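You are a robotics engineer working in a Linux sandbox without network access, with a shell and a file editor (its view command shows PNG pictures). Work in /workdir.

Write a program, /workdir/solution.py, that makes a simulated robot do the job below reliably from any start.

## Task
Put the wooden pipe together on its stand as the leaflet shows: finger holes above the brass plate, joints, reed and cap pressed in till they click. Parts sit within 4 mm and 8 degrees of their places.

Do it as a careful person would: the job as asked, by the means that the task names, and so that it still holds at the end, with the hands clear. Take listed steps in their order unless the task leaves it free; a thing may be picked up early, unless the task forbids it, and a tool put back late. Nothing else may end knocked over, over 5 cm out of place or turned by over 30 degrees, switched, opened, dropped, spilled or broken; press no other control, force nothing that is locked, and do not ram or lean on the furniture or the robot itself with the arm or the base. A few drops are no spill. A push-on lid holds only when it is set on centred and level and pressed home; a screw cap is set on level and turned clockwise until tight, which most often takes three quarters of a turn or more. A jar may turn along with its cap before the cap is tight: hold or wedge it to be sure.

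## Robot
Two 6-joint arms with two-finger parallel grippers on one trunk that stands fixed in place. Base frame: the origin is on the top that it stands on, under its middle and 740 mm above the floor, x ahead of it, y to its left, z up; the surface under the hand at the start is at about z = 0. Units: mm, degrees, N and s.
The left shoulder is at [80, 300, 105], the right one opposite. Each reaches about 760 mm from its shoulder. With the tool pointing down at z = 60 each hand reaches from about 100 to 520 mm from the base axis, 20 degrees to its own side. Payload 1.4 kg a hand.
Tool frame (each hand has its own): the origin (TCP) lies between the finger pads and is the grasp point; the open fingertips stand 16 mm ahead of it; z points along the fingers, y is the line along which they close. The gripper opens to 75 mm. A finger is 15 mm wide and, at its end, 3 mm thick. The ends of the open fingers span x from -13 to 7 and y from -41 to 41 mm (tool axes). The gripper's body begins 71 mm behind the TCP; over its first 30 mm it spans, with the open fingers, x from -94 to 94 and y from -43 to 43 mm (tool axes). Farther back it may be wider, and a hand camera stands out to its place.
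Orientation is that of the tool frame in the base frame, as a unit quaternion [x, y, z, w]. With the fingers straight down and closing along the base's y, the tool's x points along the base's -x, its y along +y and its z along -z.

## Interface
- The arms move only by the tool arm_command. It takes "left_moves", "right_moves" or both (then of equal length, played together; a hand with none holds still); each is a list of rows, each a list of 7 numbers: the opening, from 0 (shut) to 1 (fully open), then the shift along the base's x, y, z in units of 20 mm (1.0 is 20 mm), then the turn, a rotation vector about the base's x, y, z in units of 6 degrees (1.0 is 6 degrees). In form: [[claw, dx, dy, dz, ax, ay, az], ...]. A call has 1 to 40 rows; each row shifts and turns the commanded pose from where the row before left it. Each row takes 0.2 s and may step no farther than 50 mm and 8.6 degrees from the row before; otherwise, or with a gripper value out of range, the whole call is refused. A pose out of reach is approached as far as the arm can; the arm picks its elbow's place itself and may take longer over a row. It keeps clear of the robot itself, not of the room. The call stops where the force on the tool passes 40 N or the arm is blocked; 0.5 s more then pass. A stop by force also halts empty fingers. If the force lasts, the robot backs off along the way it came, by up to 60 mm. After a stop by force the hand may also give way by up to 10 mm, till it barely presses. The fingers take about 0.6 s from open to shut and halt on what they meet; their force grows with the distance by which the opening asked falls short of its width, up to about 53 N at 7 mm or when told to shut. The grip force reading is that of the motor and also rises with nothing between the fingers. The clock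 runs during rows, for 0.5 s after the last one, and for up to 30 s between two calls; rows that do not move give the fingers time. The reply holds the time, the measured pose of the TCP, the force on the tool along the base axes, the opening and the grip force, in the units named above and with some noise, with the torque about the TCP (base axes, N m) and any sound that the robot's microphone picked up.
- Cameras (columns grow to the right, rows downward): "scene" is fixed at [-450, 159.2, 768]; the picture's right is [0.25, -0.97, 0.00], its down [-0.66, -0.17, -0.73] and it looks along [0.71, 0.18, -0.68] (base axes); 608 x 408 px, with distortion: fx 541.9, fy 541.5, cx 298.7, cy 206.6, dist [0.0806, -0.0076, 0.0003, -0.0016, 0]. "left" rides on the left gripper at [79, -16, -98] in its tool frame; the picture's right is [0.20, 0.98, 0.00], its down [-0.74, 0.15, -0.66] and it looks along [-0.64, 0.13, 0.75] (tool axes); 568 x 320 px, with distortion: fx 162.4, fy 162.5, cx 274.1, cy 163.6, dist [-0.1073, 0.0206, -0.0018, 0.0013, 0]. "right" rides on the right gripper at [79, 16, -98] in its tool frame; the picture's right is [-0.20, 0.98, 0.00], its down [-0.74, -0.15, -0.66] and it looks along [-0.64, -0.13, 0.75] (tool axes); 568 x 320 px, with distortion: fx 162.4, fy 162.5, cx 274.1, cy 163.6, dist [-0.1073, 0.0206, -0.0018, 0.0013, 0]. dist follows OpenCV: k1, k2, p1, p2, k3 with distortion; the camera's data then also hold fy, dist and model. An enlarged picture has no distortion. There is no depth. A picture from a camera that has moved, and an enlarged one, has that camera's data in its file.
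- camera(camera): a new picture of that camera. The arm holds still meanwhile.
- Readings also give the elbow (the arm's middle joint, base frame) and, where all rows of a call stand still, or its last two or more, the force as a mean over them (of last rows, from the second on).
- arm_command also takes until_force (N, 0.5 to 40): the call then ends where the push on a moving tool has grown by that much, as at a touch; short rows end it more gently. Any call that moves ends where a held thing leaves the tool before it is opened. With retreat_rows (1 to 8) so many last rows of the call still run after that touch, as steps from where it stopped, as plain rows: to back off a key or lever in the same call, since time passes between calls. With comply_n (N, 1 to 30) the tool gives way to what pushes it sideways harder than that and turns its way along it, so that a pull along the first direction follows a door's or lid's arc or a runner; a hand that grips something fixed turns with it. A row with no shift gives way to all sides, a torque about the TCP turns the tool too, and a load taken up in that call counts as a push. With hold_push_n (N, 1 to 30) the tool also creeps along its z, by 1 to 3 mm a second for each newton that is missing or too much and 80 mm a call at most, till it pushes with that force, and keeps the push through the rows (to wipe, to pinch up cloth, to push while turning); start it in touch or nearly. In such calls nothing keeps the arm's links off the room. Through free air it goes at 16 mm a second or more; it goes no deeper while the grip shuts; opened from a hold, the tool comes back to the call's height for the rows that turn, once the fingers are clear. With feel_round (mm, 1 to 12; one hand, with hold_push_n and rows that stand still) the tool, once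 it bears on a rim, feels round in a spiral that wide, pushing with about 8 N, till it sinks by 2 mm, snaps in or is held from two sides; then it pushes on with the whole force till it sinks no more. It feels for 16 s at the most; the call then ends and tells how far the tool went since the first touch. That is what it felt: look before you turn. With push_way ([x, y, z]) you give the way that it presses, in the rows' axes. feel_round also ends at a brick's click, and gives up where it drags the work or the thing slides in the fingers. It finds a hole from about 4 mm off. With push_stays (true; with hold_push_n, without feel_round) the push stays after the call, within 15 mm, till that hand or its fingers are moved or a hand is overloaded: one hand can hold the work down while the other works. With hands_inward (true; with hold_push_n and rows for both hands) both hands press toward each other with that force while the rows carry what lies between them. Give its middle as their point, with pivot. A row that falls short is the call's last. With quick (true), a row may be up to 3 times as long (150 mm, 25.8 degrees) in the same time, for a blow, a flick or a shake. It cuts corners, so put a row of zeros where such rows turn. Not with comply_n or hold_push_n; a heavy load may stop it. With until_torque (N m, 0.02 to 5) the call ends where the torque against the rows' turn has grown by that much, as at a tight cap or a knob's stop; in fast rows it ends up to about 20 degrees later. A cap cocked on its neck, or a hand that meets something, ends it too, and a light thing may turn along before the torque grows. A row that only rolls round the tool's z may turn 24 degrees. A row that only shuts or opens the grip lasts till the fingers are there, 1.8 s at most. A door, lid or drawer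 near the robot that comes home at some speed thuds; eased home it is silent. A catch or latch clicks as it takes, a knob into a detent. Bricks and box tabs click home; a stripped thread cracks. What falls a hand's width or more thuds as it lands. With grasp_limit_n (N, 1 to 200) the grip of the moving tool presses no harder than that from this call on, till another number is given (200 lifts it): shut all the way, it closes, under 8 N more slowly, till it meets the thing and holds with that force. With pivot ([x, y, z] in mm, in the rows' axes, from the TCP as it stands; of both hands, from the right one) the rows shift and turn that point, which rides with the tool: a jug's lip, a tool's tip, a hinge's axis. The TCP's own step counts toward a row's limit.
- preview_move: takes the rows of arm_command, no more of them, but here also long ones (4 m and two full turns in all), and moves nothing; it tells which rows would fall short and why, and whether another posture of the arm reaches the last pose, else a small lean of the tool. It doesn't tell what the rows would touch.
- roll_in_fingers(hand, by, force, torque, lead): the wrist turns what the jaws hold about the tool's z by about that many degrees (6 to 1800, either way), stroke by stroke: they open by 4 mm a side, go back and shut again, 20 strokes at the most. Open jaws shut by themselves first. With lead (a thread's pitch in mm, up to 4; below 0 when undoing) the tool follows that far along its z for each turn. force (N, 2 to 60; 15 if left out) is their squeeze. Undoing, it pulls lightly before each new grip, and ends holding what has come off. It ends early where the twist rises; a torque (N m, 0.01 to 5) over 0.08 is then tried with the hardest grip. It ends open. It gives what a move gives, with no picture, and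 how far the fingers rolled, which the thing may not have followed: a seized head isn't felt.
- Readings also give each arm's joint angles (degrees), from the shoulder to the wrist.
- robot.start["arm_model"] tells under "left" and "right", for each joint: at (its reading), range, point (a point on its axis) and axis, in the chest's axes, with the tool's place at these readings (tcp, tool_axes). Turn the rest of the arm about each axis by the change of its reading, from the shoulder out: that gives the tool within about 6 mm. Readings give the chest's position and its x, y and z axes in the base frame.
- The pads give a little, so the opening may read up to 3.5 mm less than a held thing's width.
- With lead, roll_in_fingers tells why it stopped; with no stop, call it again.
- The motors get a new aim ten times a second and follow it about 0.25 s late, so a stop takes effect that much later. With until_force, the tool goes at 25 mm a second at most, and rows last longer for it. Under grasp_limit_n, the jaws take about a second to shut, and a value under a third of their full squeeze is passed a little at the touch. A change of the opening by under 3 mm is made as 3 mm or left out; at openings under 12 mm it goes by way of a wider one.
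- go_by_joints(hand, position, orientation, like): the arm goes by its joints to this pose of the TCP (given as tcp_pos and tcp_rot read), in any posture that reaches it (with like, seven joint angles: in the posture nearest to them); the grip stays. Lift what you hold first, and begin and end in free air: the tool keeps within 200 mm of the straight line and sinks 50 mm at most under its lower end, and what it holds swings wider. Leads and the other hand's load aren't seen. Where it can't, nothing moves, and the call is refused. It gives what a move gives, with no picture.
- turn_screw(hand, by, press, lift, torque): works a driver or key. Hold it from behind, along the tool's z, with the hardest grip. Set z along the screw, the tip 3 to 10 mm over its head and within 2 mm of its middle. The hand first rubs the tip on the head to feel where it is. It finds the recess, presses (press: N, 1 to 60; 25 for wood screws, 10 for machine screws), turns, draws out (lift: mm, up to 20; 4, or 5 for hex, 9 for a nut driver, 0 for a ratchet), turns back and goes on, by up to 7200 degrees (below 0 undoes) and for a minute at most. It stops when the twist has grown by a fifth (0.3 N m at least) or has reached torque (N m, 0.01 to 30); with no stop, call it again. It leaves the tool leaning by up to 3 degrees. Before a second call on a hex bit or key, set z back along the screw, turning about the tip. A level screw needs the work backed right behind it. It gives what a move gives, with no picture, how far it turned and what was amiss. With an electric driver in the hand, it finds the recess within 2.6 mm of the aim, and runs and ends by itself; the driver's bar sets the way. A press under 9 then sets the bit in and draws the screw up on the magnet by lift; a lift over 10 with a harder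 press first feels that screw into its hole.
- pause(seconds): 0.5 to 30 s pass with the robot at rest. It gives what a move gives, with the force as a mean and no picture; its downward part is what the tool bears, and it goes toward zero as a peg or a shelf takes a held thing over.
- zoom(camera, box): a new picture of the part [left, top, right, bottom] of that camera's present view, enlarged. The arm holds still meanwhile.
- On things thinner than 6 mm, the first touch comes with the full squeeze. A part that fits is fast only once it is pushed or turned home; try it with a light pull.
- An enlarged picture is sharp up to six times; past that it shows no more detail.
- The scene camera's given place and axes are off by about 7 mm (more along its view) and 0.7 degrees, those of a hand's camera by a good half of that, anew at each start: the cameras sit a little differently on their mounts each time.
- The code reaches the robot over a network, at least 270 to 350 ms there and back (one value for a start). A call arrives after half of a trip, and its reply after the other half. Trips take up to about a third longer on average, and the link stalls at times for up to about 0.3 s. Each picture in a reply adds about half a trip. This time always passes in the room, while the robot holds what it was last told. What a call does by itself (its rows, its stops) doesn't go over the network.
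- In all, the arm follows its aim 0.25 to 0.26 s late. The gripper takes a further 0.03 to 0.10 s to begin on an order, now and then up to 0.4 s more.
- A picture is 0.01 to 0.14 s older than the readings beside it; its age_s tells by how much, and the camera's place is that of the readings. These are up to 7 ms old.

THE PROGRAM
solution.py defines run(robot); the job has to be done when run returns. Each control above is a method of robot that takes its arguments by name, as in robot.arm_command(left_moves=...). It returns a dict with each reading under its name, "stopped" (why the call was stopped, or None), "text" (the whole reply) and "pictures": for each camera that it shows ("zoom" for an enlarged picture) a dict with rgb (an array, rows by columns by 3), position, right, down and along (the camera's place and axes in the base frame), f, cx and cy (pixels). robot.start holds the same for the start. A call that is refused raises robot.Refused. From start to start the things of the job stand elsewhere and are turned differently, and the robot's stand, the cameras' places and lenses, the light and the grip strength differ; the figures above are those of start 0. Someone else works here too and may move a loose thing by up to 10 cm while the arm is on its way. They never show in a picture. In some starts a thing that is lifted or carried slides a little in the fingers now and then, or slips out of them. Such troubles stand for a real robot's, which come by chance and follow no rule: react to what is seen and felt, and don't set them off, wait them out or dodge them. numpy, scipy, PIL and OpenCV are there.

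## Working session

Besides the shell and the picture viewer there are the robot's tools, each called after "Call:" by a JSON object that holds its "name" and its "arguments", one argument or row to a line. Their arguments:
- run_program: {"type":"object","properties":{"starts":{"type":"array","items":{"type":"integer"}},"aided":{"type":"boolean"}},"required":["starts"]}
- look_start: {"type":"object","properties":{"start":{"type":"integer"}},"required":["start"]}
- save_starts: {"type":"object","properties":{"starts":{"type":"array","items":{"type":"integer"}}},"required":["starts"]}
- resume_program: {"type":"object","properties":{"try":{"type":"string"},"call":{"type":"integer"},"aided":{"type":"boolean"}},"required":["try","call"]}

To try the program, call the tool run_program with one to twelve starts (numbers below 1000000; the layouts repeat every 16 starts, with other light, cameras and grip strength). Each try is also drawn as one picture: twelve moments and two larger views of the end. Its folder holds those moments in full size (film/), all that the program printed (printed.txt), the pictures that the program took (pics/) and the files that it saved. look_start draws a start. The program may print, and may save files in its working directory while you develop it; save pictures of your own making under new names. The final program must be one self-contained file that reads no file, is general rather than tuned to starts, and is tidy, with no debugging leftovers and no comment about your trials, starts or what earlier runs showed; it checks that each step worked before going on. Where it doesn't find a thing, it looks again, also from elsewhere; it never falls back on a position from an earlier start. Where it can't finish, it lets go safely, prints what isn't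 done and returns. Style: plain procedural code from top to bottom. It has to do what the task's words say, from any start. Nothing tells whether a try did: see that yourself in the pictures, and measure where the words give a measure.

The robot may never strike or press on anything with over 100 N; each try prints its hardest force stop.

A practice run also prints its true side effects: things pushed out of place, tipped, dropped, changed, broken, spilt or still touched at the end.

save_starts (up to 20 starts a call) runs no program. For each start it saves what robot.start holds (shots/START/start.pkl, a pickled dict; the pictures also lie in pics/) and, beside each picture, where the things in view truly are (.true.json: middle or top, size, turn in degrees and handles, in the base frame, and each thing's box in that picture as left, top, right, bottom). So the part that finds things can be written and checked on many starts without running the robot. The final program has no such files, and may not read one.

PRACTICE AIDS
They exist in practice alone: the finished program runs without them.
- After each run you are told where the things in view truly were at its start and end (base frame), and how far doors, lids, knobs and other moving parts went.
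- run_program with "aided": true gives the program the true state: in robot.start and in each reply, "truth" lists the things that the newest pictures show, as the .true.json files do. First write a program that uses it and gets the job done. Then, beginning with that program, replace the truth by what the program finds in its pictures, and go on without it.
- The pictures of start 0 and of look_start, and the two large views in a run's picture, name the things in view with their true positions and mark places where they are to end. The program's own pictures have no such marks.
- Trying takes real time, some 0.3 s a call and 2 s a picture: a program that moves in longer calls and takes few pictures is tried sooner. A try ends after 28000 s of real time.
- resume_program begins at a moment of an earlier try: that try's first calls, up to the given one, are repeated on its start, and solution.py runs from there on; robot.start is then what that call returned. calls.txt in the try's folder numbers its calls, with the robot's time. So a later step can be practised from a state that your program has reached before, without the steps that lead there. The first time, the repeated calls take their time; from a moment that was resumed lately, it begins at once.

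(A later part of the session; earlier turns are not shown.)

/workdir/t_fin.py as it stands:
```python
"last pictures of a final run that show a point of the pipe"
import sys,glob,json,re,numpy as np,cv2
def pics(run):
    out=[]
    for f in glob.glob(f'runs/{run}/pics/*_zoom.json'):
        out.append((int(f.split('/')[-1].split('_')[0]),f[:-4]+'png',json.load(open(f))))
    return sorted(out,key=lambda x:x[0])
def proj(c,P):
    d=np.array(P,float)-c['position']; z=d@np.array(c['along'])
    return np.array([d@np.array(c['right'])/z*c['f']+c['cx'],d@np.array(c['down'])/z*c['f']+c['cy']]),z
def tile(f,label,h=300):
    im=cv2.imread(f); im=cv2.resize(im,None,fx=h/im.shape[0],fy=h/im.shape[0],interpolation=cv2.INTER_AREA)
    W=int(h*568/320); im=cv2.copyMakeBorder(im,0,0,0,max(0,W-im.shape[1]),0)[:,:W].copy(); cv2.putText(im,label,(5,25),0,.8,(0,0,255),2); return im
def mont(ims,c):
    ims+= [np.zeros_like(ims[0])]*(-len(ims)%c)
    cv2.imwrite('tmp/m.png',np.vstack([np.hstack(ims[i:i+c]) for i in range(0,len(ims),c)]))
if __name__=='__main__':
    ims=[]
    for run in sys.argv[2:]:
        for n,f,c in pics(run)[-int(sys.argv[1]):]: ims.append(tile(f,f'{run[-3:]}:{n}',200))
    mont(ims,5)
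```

View /workdir/runs/034_start330/film.png

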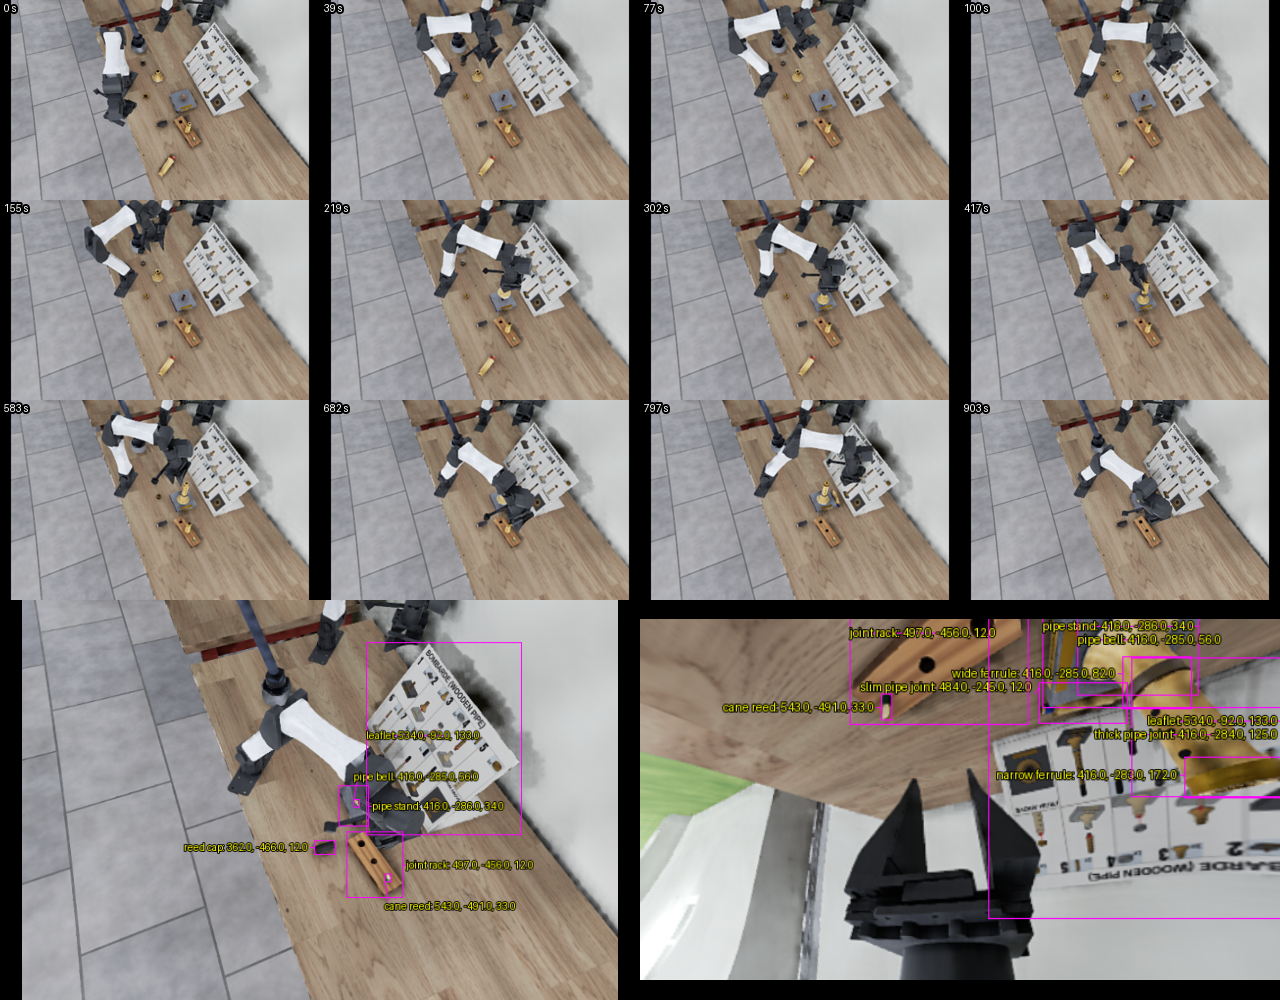

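View /workdir/runs/034_start336/film.png

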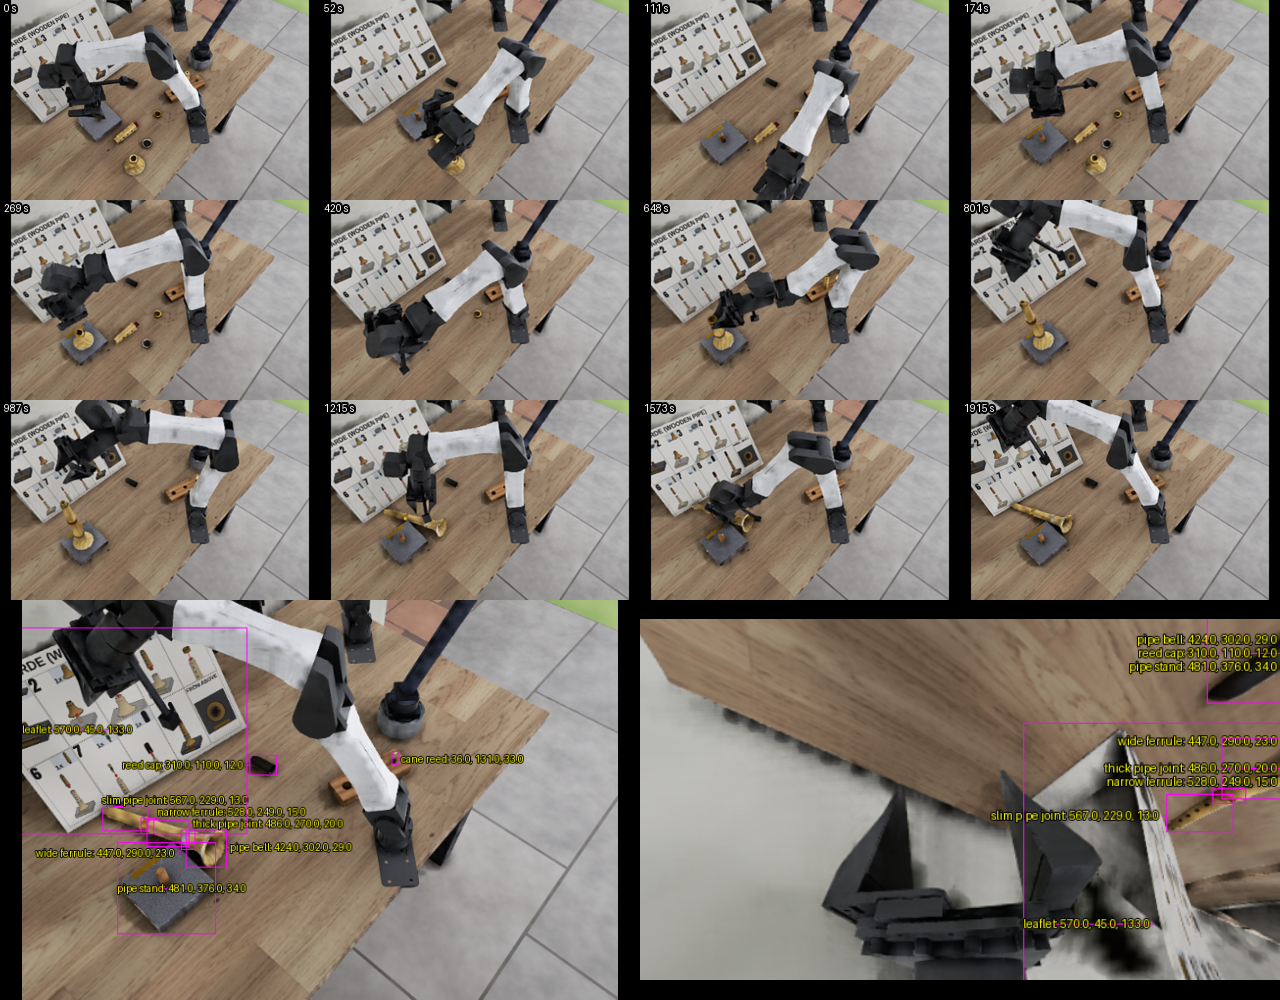

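```bash
cd /workdir; ls runs/034_start330 runs/034_start336; ls runs/034_start330/pics | wc -l; tail -130 runs/034_start330/calls.txt | cut -c1-200; cat t_fin5.py
```

```text
runs/034_start330:
calls.txt
film
film.png
pics
printed.txt
solution.py

runs/034_start336:
calls.txt
film
film.png
pics
printed.txt
solution.py
352
455 687.0 s zoom
456 687.8 s preview_move
457 689.2 s arm_command
458 689.5 s zoom
459 690.2 s zoom
460 692.6 s arm_command
461 693.1 s preview_move
462 698.5 s arm_command
463 698.9 s zoom
464 699.5 s zoom
465 701.1 s arm_command
466 703.0 s arm_command
467 704.0 s arm_command
468 705.0 s arm_command
469 706.1 s arm_command
470 707.1 s arm_command
471 708.6 s arm_command
472 710.8 s arm_command
473 711.1 s zoom
474 711.7 s zoom
475 712.7 s preview_move
476 716.1 s arm_command
477 717.7 s arm_command
478 718.1 s preview_move
479 720.3 s arm_command
480 720.6 s zoom
481 721.3 s preview_move
482 725.4 s arm_command
483 725.7 s zoom
484 726.4 s preview_move
485 728.2 s arm_command
486 728.5 s zoom
487 729.2 s preview_move
488 734.9 s arm_command
489 735.2 s zoom
490 737.2 s preview_move
491 740.1 s arm_command
492 740.4 s zoom
493 741.2 s preview_move
494 746.0 s arm_command
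495 746.3 s zoom
496 747.2 s preview_move
497 750.0 s arm_command
498 750.3 s zoom
499 751.0 s preview_move
500 756.8 s arm_command
501 757.1 s zoom
502 758.8 s preview_move
503 761.5 s arm_command
504 761.8 s zoom
505 763.5 s preview_move
506 765.2 s arm_command
507 765.5 s zoom
508 766.6 s preview_move
509 770.1 s arm_command
510 770.4 s zoom
511 772.0 s preview_move
512 775.0 s arm_command
513 775.3 s zoom
514 776.4 s preview_move
515 779.8 s arm_command
516 780.1 s zoom
517 782.3 s preview_move
518 785.7 s arm_command
519 786.0 s zoom
520 786.8 s preview_move
521 790.6 s arm_command
522 790.9 s zoom
523 792.8 s preview_move
524 796.2 s arm_command
525 796.5 s zoom
526 797.4 s preview_move
527 800.8 s arm_command
528 801.1 s zoom
529 803.4 s preview_move
530 808.3 s arm_command
531 808.6 s zoom
532 809.9 s preview_move
533 816.9 s arm_command
534 817.2 s zoom
535 819.0 s preview_move
536 822.4 s arm_command
537 822.7 s zoom
538 823.8 s preview_move
539 827.8 s arm_command
540 828.1 s zoom
541 829.7 s preview_move
542 832.7 s arm_command
543 833.0 s zoom
544 833.9 s preview_move
545 836.9 s arm_command
546 837.2 s zoom
547 839.0 s preview_move
548 842.3 s arm_command
549 842.6 s zoom
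550 843.6 s preview_move
551 847.0 s arm_command
552 847.3 s zoom
553 849.8 s preview_move
554 853.4 s arm_command
555 853.7 s zoom
556 854.5 s preview_move
557 857.5 s arm_command
558 857.8 s zoom
559 859.9 s preview_move
560 863.6 s arm_command
561 863.9 s zoom
562 864.8 s preview_move
563 868.9 s arm_command
564 869.2 s zoom
565 871.1 s preview_move
566 875.3 s arm_command
567 875.7 s zoom
568 876.6 s preview_move
569 880.3 s arm_command
570 880.6 s zoom
571 882.0 s preview_move
572 885.8 s arm_command
573 886.1 s zoom
574 887.1 s preview_move
575 890.1 s arm_command
576 890.5 s zoom
577 891.9 s preview_move
578 895.4 s arm_command
579 895.7 s zoom
580 896.5 s preview_move
581 899.1 s arm_command
582 899.5 s zoom
583 900.9 s preview_move
584 903.1 s arm_command
from t_fin import *
run=sys.argv[1]; lo,hi=map(int,sys.argv[2].split('-')); step=int(sys.argv[3]) if len(sys.argv)>3 else 1
P=[p for p in pics(run) if lo<=p[0]<=hi][::step]
mont([tile(f,str(n),150) for n,f,c in P[:56]],7); print(len(P))
```

```bash
cd /workdir && cat t_fin.py; awk '$2>800 && $2<1230' runs/034_start336/calls.txt | awk '{printf "%s:%s:%s ", $1,$2,substr($4,1,4)} END{print ""}'; ls runs/034_start336/pics | sed -n '1,3p'; ls runs/034_start336/pics | wc -l
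```

```text
"last pictures of a final run that show a point of the pipe"
import sys,glob,json,re,numpy as np,cv2
def pics(run):
    out=[]
    for f in glob.glob(f'runs/{run}/pics/*_zoom.json'):
        out.append((int(f.split('/')[-1].split('_')[0]),f[:-4]+'png',json.load(open(f))))
    return sorted(out,key=lambda x:x[0])
def proj(c,P):
    d=np.array(P,float)-c['position']; z=d@np.array(c['along'])
    return np.array([d@np.array(c['right'])/z*c['f']+c['cx'],d@np.array(c['down'])/z*c['f']+c['cy']]),z
def tile(f,label,h=300):
    im=cv2.imread(f); im=cv2.resize(im,None,fx=h/im.shape[0],fy=h/im.shape[0],interpolation=cv2.INTER_AREA)
    W=int(h*568/320); im=cv2.copyMakeBorder(im,0,0,0,max(0,W-im.shape[1]),0)[:,:W].copy(); cv2.putText(im,label,(5,25),0,.8,(0,0,255),2); return im
def mont(ims,c):
    ims+= [np.zeros_like(ims[0])]*(-len(ims)%c)
    cv2.imwrite('tmp/m.png',np.vstack([np.hstack(ims[i:i+c]) for i in range(0,len(ims),c)]))
if __name__=='__main__':
    ims=[]
    for run in sys.argv[2:]:
        for n,f,c in pics(run)[-int(sys.argv[1]):]: ims.append(tile(f,f'{run[-3:]}:{n}',200))
    mont(ims,5)
523:801.0:arm_ 524:801.4:zoom 525:802.1:prev 526:805.8:arm_ 527:806.1:zoom 528:806.8:zoom 529:807.6:zoom 530:808.2:zoom 531:809.0:prev 532:810.9:arm_ 533:811.2:zoom 534:812.0:zoom 535:812.7:zoom 536:813.3:zoom 537:815.3:arm_ 538:815.8:prev 539:820.3:arm_ 540:820.7:zoom 541:821.3:zoom 542:822.8:arm_ 543:824.7:arm_ 544:825.8:arm_ 545:826.9:arm_ 546:828.0:arm_ 547:829.4:arm_ 548:829.8:prev 549:831.7:arm_ 550:832.7:arm_ 551:833.8:arm_ 552:834.8:arm_ 553:835.9:arm_ 554:838.2:arm_ 555:840.2:arm_ 556:842.0:arm_ 557:843.9:arm_ 558:848.0:arm_ 559:849.5:arm_ 560:852.1:arm_ 561:852.7:prev 562:857.3:arm_ 563:857.7:zoom 564:858.5:zoom 565:859.3:zoom 566:860.0:zoom 567:860.7:prev 568:862.6:arm_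 569:863.0:zoom 570:863.8:zoom 571:864.6:zoom 572:865.2:zoom 573:867.2:arm_ 574:867.8:prev 575:872.1:arm_ 576:872.4:zoom 577:873.0:zoom 578:874.6:arm_ 579:876.4:arm_ 580:877.6:arm_ 581:879.2:arm_ 582:879.6:prev 583:881.3:arm_ 584:882.4:arm_ 585:883.5:arm_ 586:884.7:arm_ 587:885.8:arm_ 588:888.0:arm_ 589:889.5:arm_ 590:892.0:arm_ 591:892.7:prev 592:897.3:arm_ 593:897.7:zoom 594:898.4:zoom 595:899.3:zoom 596:900.0:zoom 597:900.7:prev 598:902.4:arm_ 599:902.7:zoom 600:903.4:zoom 601:904.1:zoom 602:904.7:zoom 603:906.6:arm_ 604:907.2:prev 605:911.2:arm_ 606:911.6:zoom 607:912.2:zoom 608:913.9:arm_ 609:915.7:arm_ 610:916.9:arm_ 611:918.3:arm_ 612:918.7:zoom 613:919.5:zoom 614:921.7:arm_ 615:922.9:arm_ 616:923.9:arm_ 617:925.0:arm_ 618:926.0:arm_ 619:926.4:zoom 620:927.2:zoom 621:928.9:arm_ 622:930.1:arm_ 623:931.2:arm_ 624:932.3:arm_ 625:933.4:arm_ 626:933.8:zoom 627:934.5:zoom 628:936.1:arm_ 629:937.3:arm_ 630:938.4:arm_ 631:939.5:arm_ 632:940.6:arm_ 633:941.7:arm_ 634:942.8:arm_ 635:943.8:arm_ 636:944.9:arm_ 637:946.0:arm_ 638:948.1:arm_ 639:950.3:arm_ 640:951.6:arm_ 641:953.5:arm_ 642:956.1:arm_ 643:958.0:arm_ 644:960.0:arm_ 645:961.6:arm_ 646:963.5:arm_ 647:965.4:arm_ 648:967.3:arm_ 649:972.9:arm_ 650:975.3:arm_ 651:977.8:arm_ 652:978.3:prev 653:981.3:arm_ 654:981.7:zoom 655:982.4:prev 656:986.7:arm_ 657:987.1:zoom 658:987.8:prev 659:992.6:arm_ 660:993.0:zoom 661:993.8:prev 662:999.5:arm_ 663:1000.0:zoom 664:1001.8:arm_ 665:1002.4:prev 666:1006.2:arm_ 667:1006.5:zoom 668:1007.1:zoom 669:1008.7:arm_ 670:1010.6:arm_ 671:1011.7:arm_ 672:1013.2:arm_ 673:1015.5:arm_ 674:1015.9:zoom 675:1016.6:zoom 676:1017.2:prev 677:1018.6:arm_ 678:1018.9:zoom 679:1019.7:zoom 680:1020.5:zoom 681:1021.1:zoom 682:1023.0:arm_ 683:1024.1:arm_ 684:1025.2:arm_ 685:1026.3:arm_ 686:1027.3:arm_ 687:1027.8:zoom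 688:1028.4:zoom 689:1030.3:arm_ 690:1031.4:arm_ 691:1032.5:arm_ 692:1033.6:arm_ 693:1034.7:arm_ 694:1035.0:zoom 695:1035.8:zoom 696:1037.7:arm_ 697:1038.8:arm_ 698:1039.8:arm_ 699:1040.9:arm_ 700:1042.0:arm_ 701:1042.4:zoom 702:1043.1:zoom 703:1045.0:arm_ 704:1046.1:arm_ 705:1047.3:arm_ 706:1048.4:arm_ 707:1049.6:arm_ 708:1049.9:zoom 709:1050.6:zoom 710:1052.7:arm_ 711:1053.8:arm_ 712:1054.8:arm_ 713:1055.9:arm_ 714:1056.9:arm_ 715:1057.3:zoom 716:1057.9:zoom 717:1060.2:arm_ 718:1060.8:prev 719:1063.0:arm_ 720:1063.3:zoom 721:1064.0:zoom 722:1066.3:arm_ 723:1067.3:arm_ 724:1068.3:arm_ 725:1069.4:arm_ 726:1070.6:arm_ 727:1073.0:arm_ 728:1074.4:arm_ 729:1076.9:arm_ 730:1077.7:prev 731:1081.5:arm_ 732:1081.9:zoom 733:1082.7:prev 734:1088.0:arm_ 735:1088.3:zoom 736:1090.4:arm_ 737:1091.0:prev 738:1095.3:arm_ 739:1095.7:zoom 740:1096.4:zoom 741:1098.0:arm_ 742:1100.0:arm_ 743:1101.1:arm_ 744:1102.2:arm_ 745:1103.2:arm_ 746:1104.2:arm_ 747:1105.8:arm_ 748:1108.1:arm_ 749:1108.4:zoom 750:1109.2:zoom 751:1110.0:prev 752:1112.2:arm_ 753:1112.6:zoom 754:1113.3:zoom 755:1114.0:zoom 756:1114.7:zoom 757:1115.4:zoom 758:1116.2:zoom 759:1118.0:arm_ 760:1118.6:prev 761:1120.7:arm_ 762:1121.1:zoom 763:1121.8:zoom 764:1124.3:arm_ 765:1125.4:arm_ 766:1126.4:arm_ 767:1127.5:arm_ 768:1128.6:arm_ 769:1130.8:arm_ 770:1132.3:arm_ 771:1134.8:arm_ 772:1135.4:prev 773:1139.6:arm_ 774:1140.0:zoom 775:1140.7:prev 776:1145.7:arm_ 777:1146.0:zoom 778:1148.3:arm_ 779:1148.8:prev 780:1153.3:arm_ 781:1153.7:zoom 782:1154.4:zoom 783:1156.0:arm_ 784:1157.9:arm_ 785:1159.3:arm_ 786:1161.6:arm_ 787:1162.0:zoom 788:1162.7:zoom 789:1163.6:prev 790:1165.7:arm_ 791:1166.1:zoom 792:1166.7:zoom 793:1167.3:zoom 794:1168.0:zoom 795:1168.8:zoom 796:1169.5:zoom 797:1171.3:arm_ 798:1171.9:prev 799:1173.7:arm_ 800:1174.1:zoom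 801:1174.8:zoom 802:1177.7:arm_ 803:1178.8:arm_ 804:1179.9:arm_ 805:1181.0:arm_ 806:1182.0:arm_ 807:1183.5:arm_ 808:1186.0:arm_ 809:1186.4:prev 810:1189.1:arm_ 811:1189.5:zoom 812:1190.2:prev 813:1196.5:arm_ 814:1196.8:zoom 815:1197.5:prev 816:1199.2:arm_ 817:1199.6:zoom 818:1200.3:prev 819:1206.5:arm_ 820:1206.8:zoom 821:1207.5:prev 822:1209.8:arm_ 823:1210.2:zoom 824:1211.1:prev 825:1215.3:arm_ 826:1215.8:zoom 827:1218.0:prev 828:1219.8:arm_ 829:1220.2:zoom 830:1221.1:prev 831:1226.3:arm_ 832:1226.6:zoom 833:1228.8:arm_ 834:1229.3:prev 
000_left.json
000_left.png
000_right.json
742
```

```bash
cd /workdir && cat > t_fin6.py <<'E'
"zooms whose call numbers are in a range"
from t_fin import *
run=sys.argv[1]; lo,hi=map(int,sys.argv[2].split('-')); h=int(sys.argv[3]) if len(sys.argv)>3 else 150
calls=[int(l.split()[0]) for l in open(f'runs/{run}/calls.txt') if l.split()[-1]=='zoom']
P=pics(run); print(len(P),len(calls),P[0][0],P[-1][0])
sel=[(c,p) for c,p in zip(calls,P) if lo<=c<=hi]
mont([tile(p[1],f'{c}/{p[0]}',h) for c,p in sel[:56]],max(3,int(1900/(h*568/320)))); print(len(sel))
E
python3 t_fin6.py 034_start336 560-720 150
```

```text
368 368 1 1300
49
```

View /workdir/tmp/m.png

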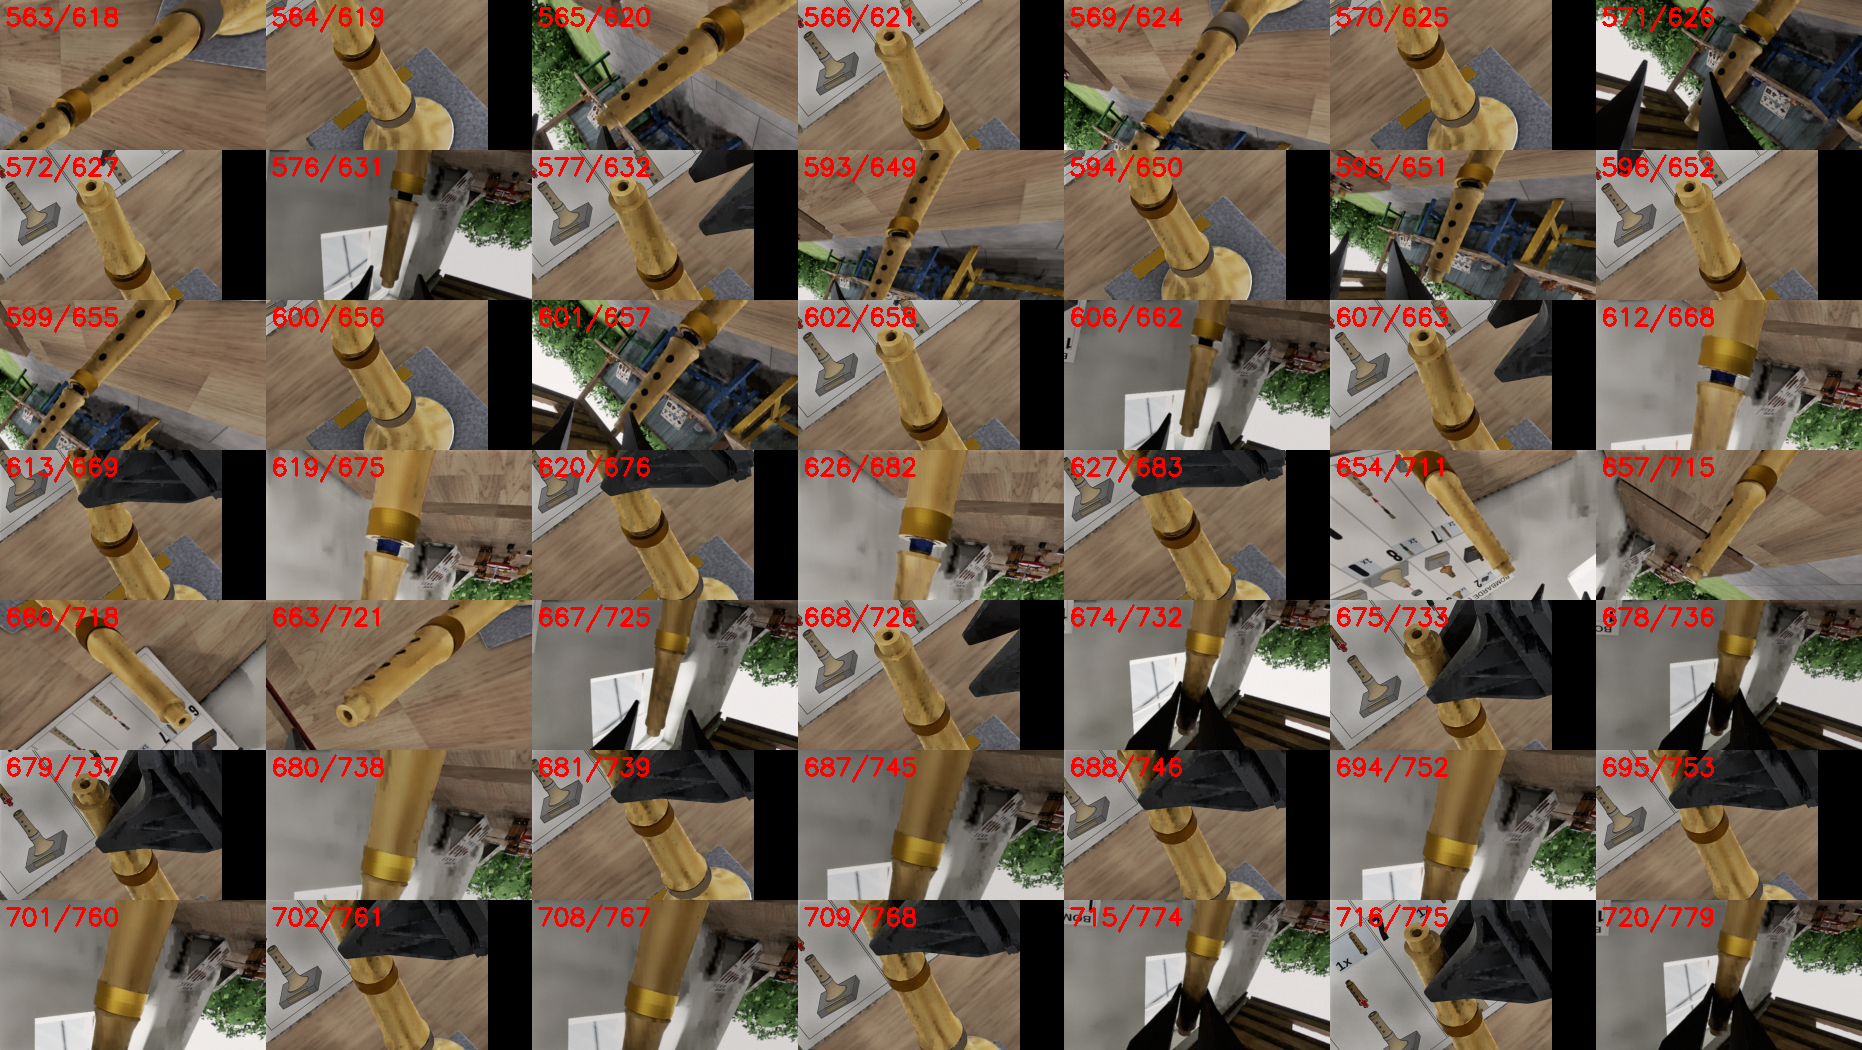

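```bash
cd /workdir && python3 t_fin6.py 034_start336 440-562 150; awk '$1>=440 && $1<=562' runs/034_start336/calls.txt | awk '{printf "%s:%s:%s ", $1,$2,substr($4,1,1)} END{print ""}'; grep -n "^STEPS" -A12 solution.py; grep -n "^HOLDS" -A14 solution.py
```

```text
368 368 1 1300
35
440:672.0:a 441:672.5:z 442:673.3:p 443:675.9:a 444:676.4:z 445:677.1:p 446:679.7:a 447:680.1:z 448:680.9:z 449:681.8:p 450:683.7:a 451:684.0:z 452:684.8:z 453:688.2:a 454:693.0:p 455:696.4:a 456:696.7:z 457:697.4:z 458:699.0:a 459:700.8:a 460:701.9:a 461:703.0:a 462:704.5:a 463:704.8:p 464:713.7:a 465:716.8:a 466:718.3:a 467:720.8:a 468:722.1:p 469:726.4:a 470:726.8:z 471:727.5:p 472:730.4:a 473:730.8:z 474:731.6:p 475:734.1:a 476:734.4:z 477:735.1:z 478:735.9:p 479:737.9:a 480:738.2:z 481:739.0:z 482:741.2:a 483:741.7:p 484:746.5:a 485:749.5:p 486:749.9:z 487:751.4:a 488:753.4:a 489:754.5:a 490:755.9:a 491:758.2:a 492:758.5:z 493:759.2:z 494:759.8:p 495:766.1:a 496:766.4:z 497:767.1:z 498:767.7:z 499:768.5:z 500:770.0:a 501:771.0:a 502:772.1:a 503:772.5:z 504:773.2:z 505:774.7:a 506:776.0:a 507:777.0:a 508:778.1:a 509:779.2:a 510:780.4:a 511:781.8:a 512:783.4:a 513:784.7:a 514:785.9:a 515:787.4:a 516:789.1:a 517:790.6:a 518:793.0:a 519:793.6:p 520:795.9:a 521:796.2:z 522:797.1:p 523:801.0:a 524:801.4:z 525:802.1:p 526:805.8:a 527:806.1:z 528:806.8:z 529:807.6:z 530:808.2:z 531:809.0:p 532:810.9:a 533:811.2:z 534:812.0:z 535:812.7:z 536:813.3:z 537:815.3:a 538:815.8:p 539:820.3:a 540:820.7:z 541:821.3:z 542:822.8:a 543:824.7:a 544:825.8:a 545:826.9:a 546:828.0:a 547:829.4:a 548:829.8:p 549:831.7:a 550:832.7:a 551:833.8:a 552:834.8:a 553:835.9:a 554:838.2:a 555:840.2:a 556:842.0:a 557:843.9:a 558:848.0:a 559:849.5:a 560:852.1:a 561:852.7:p 562:857.3:a 
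253:STEPS = {
254-    "bell": fitting("stand", 24, 69, False), "wide ferrule": fitting("bell", 52, 64, False),
255-    "thick joint": fitting("bell", 46.6, 64, True), "narrow ferrule": fitting("thick joint", 95, 107, False),
256-    "slim joint": fitting("thick joint", 89.6, 107, True), "reed": fitting("slim joint", 94, 107, True),
257-    "cap": fitting("slim joint", 95, 137, True)}
258-HOLDS = {
259-    "stand": hold(16.4, [54]), "bell": hold(33, [42]), "wide ferrule": hold(34, [8], (1, 11.5), 30, 2.5),
260-    "thick joint": hold(27, [42, 56, 70, 82]), "narrow ferrule": hold(29, [8], (1, 11.5), 30, 2.5),
261-    "slim joint": hold(23, [42, 58, 74], (-2, 7)), "cap": hold(24, [24, 34], (-2, 8)),
262-    "reed": hold(9.5, [21, 17.5, 17.5, 17.5], ([1, 1, 4.5, -6.5], 12.5), 60, [16.5, 13, 0, 0])}
263-
264-
265-# ---------------------------------------------------------------- the arm
258:HOLDS = {
259-    "stand": hold(16.4, [54]), "bell": hold(33, [42]), "wide ferrule": hold(34, [8], (1, 11.5), 30, 2.5),
260-    "thick joint": hold(27, [42, 56, 70, 82]), "narrow ferrule": hold(29, [8], (1, 11.5), 30, 2.5),
261-    "slim joint": hold(23, [42, 58, 74], (-2, 7)), "cap": hold(24, [24, 34], (-2, 8)),
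262-    "reed": hold(9.5, [21, 17.5, 17.5, 17.5], ([1, 1, 4.5, -6.5], 12.5), 60, [16.5, 13, 0, 0])}
263-
264-
265-# ---------------------------------------------------------------- the arm
266-
267-# Joints: yaw, shoulder, elbow, wrist pitch, wrist swing, roll.
268-LINKS = [((0, 0, 0), Z), ((20, 0, 0), Y), ((0, 0, 264), Y), ((-60, 0, 245), Y), ((-0.7, 0, 73.7), X), ((0, 0, 0), Z)]
269-HAND = (44.5, 0, 166.6)
270-LOW = np.array([-148, -88, 2, -88, -88, -118])
271-HIGH = np.array([148, 118, 175, 88, 88, 118])
272-# Degrees per N m by which a joint trails its aim, and by which it bends unseen by the readings.
```

View /workdir/tmp/m.png

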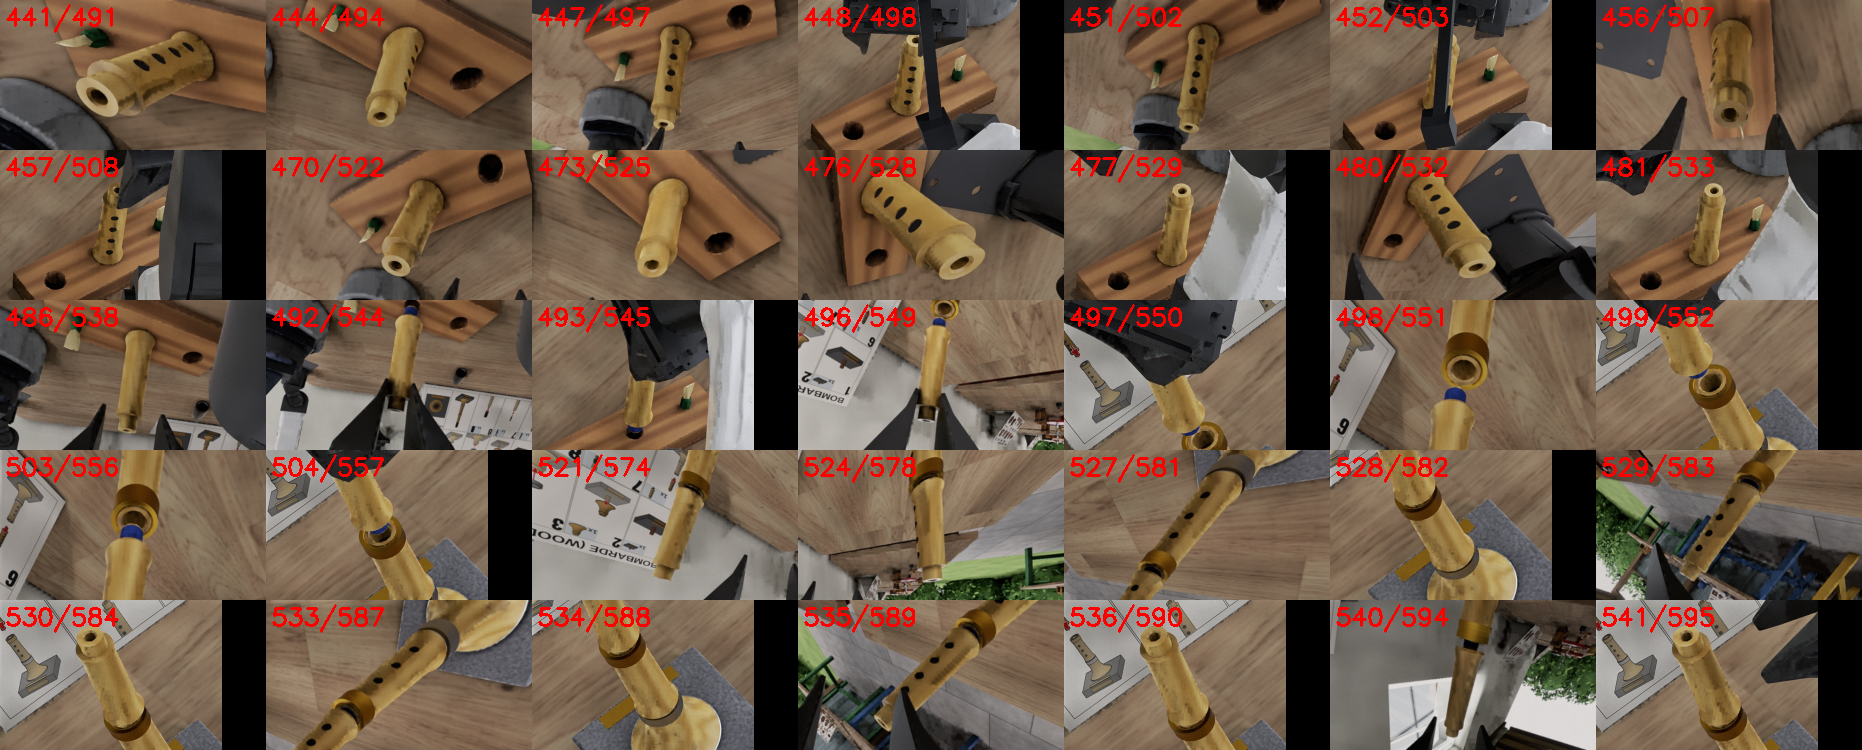

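```bash
cd /workdir && cat > t_blue.py <<'E'
"hand pictures of a final run in which the blue tenon shows next to brass, cropped"
from t_fin import *
rows=[]
for run in sys.argv[1:]:
    calls=[int(l.split()[0]) for l in open(f'runs/{run}/calls.txt') if l.split()[-1]=='zoom']
    ims=[]
    for c,(n,f,cam) in zip(calls,pics(run)):
        if cam['position'][0]<-200 or abs(cam['along'][2])>0.55 or cam['position'][2]<120: continue
        im=cv2.imread(f); h=cv2.cvtColor(im,cv2.COLOR_BGR2HSV)
        m=((h[...,0]>108)&(h[...,0]<125)&(h[...,1]>170)&(h[...,2]>25)).astype('u1')
        y=((h[...,0]>14)&(h[...,0]<28)&(h[...,1]>120)).astype('u1')
        k,l,s,ce=cv2.connectedComponentsWithStats(m)
        best=None
        for i in range(1,k):
            if s[i,4]<15: continue
            near=cv2.dilate((l==i).astype('u1'),np.ones((31,31),'u1'))
            sc=(y*near).sum()/near.sum()
            if sc>.25 and (best is None or s[i,4]>s[best,4]): best=i
        if best:
            r=max(30,int(2.2*max(s[best,2],s[best,3])))
            crop=cv2.getRectSubPix(im,(2*r,2*r),tuple(map(float,ce[best])))
            crop=cv2.resize(crop,(118,118),interpolation=cv2.INTER_AREA); cv2.putText(crop,f'{run[-3:]}:{c}',(2,14),0,.5,(0,0,255),2); ims.append(crop)
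    ims=ims[-16:]; ims+=[np.zeros((118,118,3),'u1')]*(16-len(ims)); rows.append(np.hstack(ims))
cv2.imwrite('tmp/m.png',np.vstack(rows))
E
python3 t_blue.py 034_start32{5,6,7,8,9} 034_start33{1,2,3,4,5,6} 033_start317; cp tmp/m.png tmp/m1.png; python3 t_fin6.py 034_start330 400-500 150;  awk '$1>=395 && $1<=480' runs/034_start330/calls.txt | awk '{printf "%s:%s:%s ", $1,$2,substr($4,1,1)} END{print ""}'
```

```text
173 173 1 636
29
395:609.2:a 396:611.5:a 397:611.8:z 398:612.5:z 399:613.3:p 400:616.9:a 401:617.2:z 402:617.9:z 403:618.6:z 404:619.3:z 405:621.4:a 406:622.4:a 407:623.4:a 408:624.7:a 409:625.7:a 410:626.9:a 411:628.1:a 412:629.3:a 413:630.6:a 414:631.6:a 415:633.0:a 416:635.4:a 417:635.8:p 418:637.6:a 419:638.0:z 420:638.7:p 421:641.0:a 422:641.3:z 423:643.9:a 424:644.4:p 425:647.6:a 426:647.9:z 427:648.6:z 428:650.1:a 429:652.0:a 430:653.0:a 431:654.0:a 432:655.0:a 433:656.5:a 434:656.8:p 435:659.2:a 436:660.6:a 437:663.0:a 438:663.6:p 439:667.8:a 440:668.1:z 441:668.9:z 442:669.6:p 443:671.5:a 444:671.8:z 445:672.5:z 446:673.1:p 447:677.6:a 448:678.0:z 449:678.7:p 450:681.9:a 451:682.2:z 452:683.1:p 453:685.9:a 454:686.2:z 455:687.0:z 456:687.8:p 457:689.2:a 458:689.5:z 459:690.2:z 460:692.6:a 461:693.1:p 462:698.5:a 463:698.9:z 464:699.5:z 465:701.1:a 466:703.0:a 467:704.0:a 468:705.0:a 469:706.1:a 470:707.1:a 471:708.6:a 472:710.8:a 473:711.1:z 474:711.7:z 475:712.7:p 476:716.1:a 477:717.7:a 478:718.1:p 479:720.3:a 480:720.6:z 
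```

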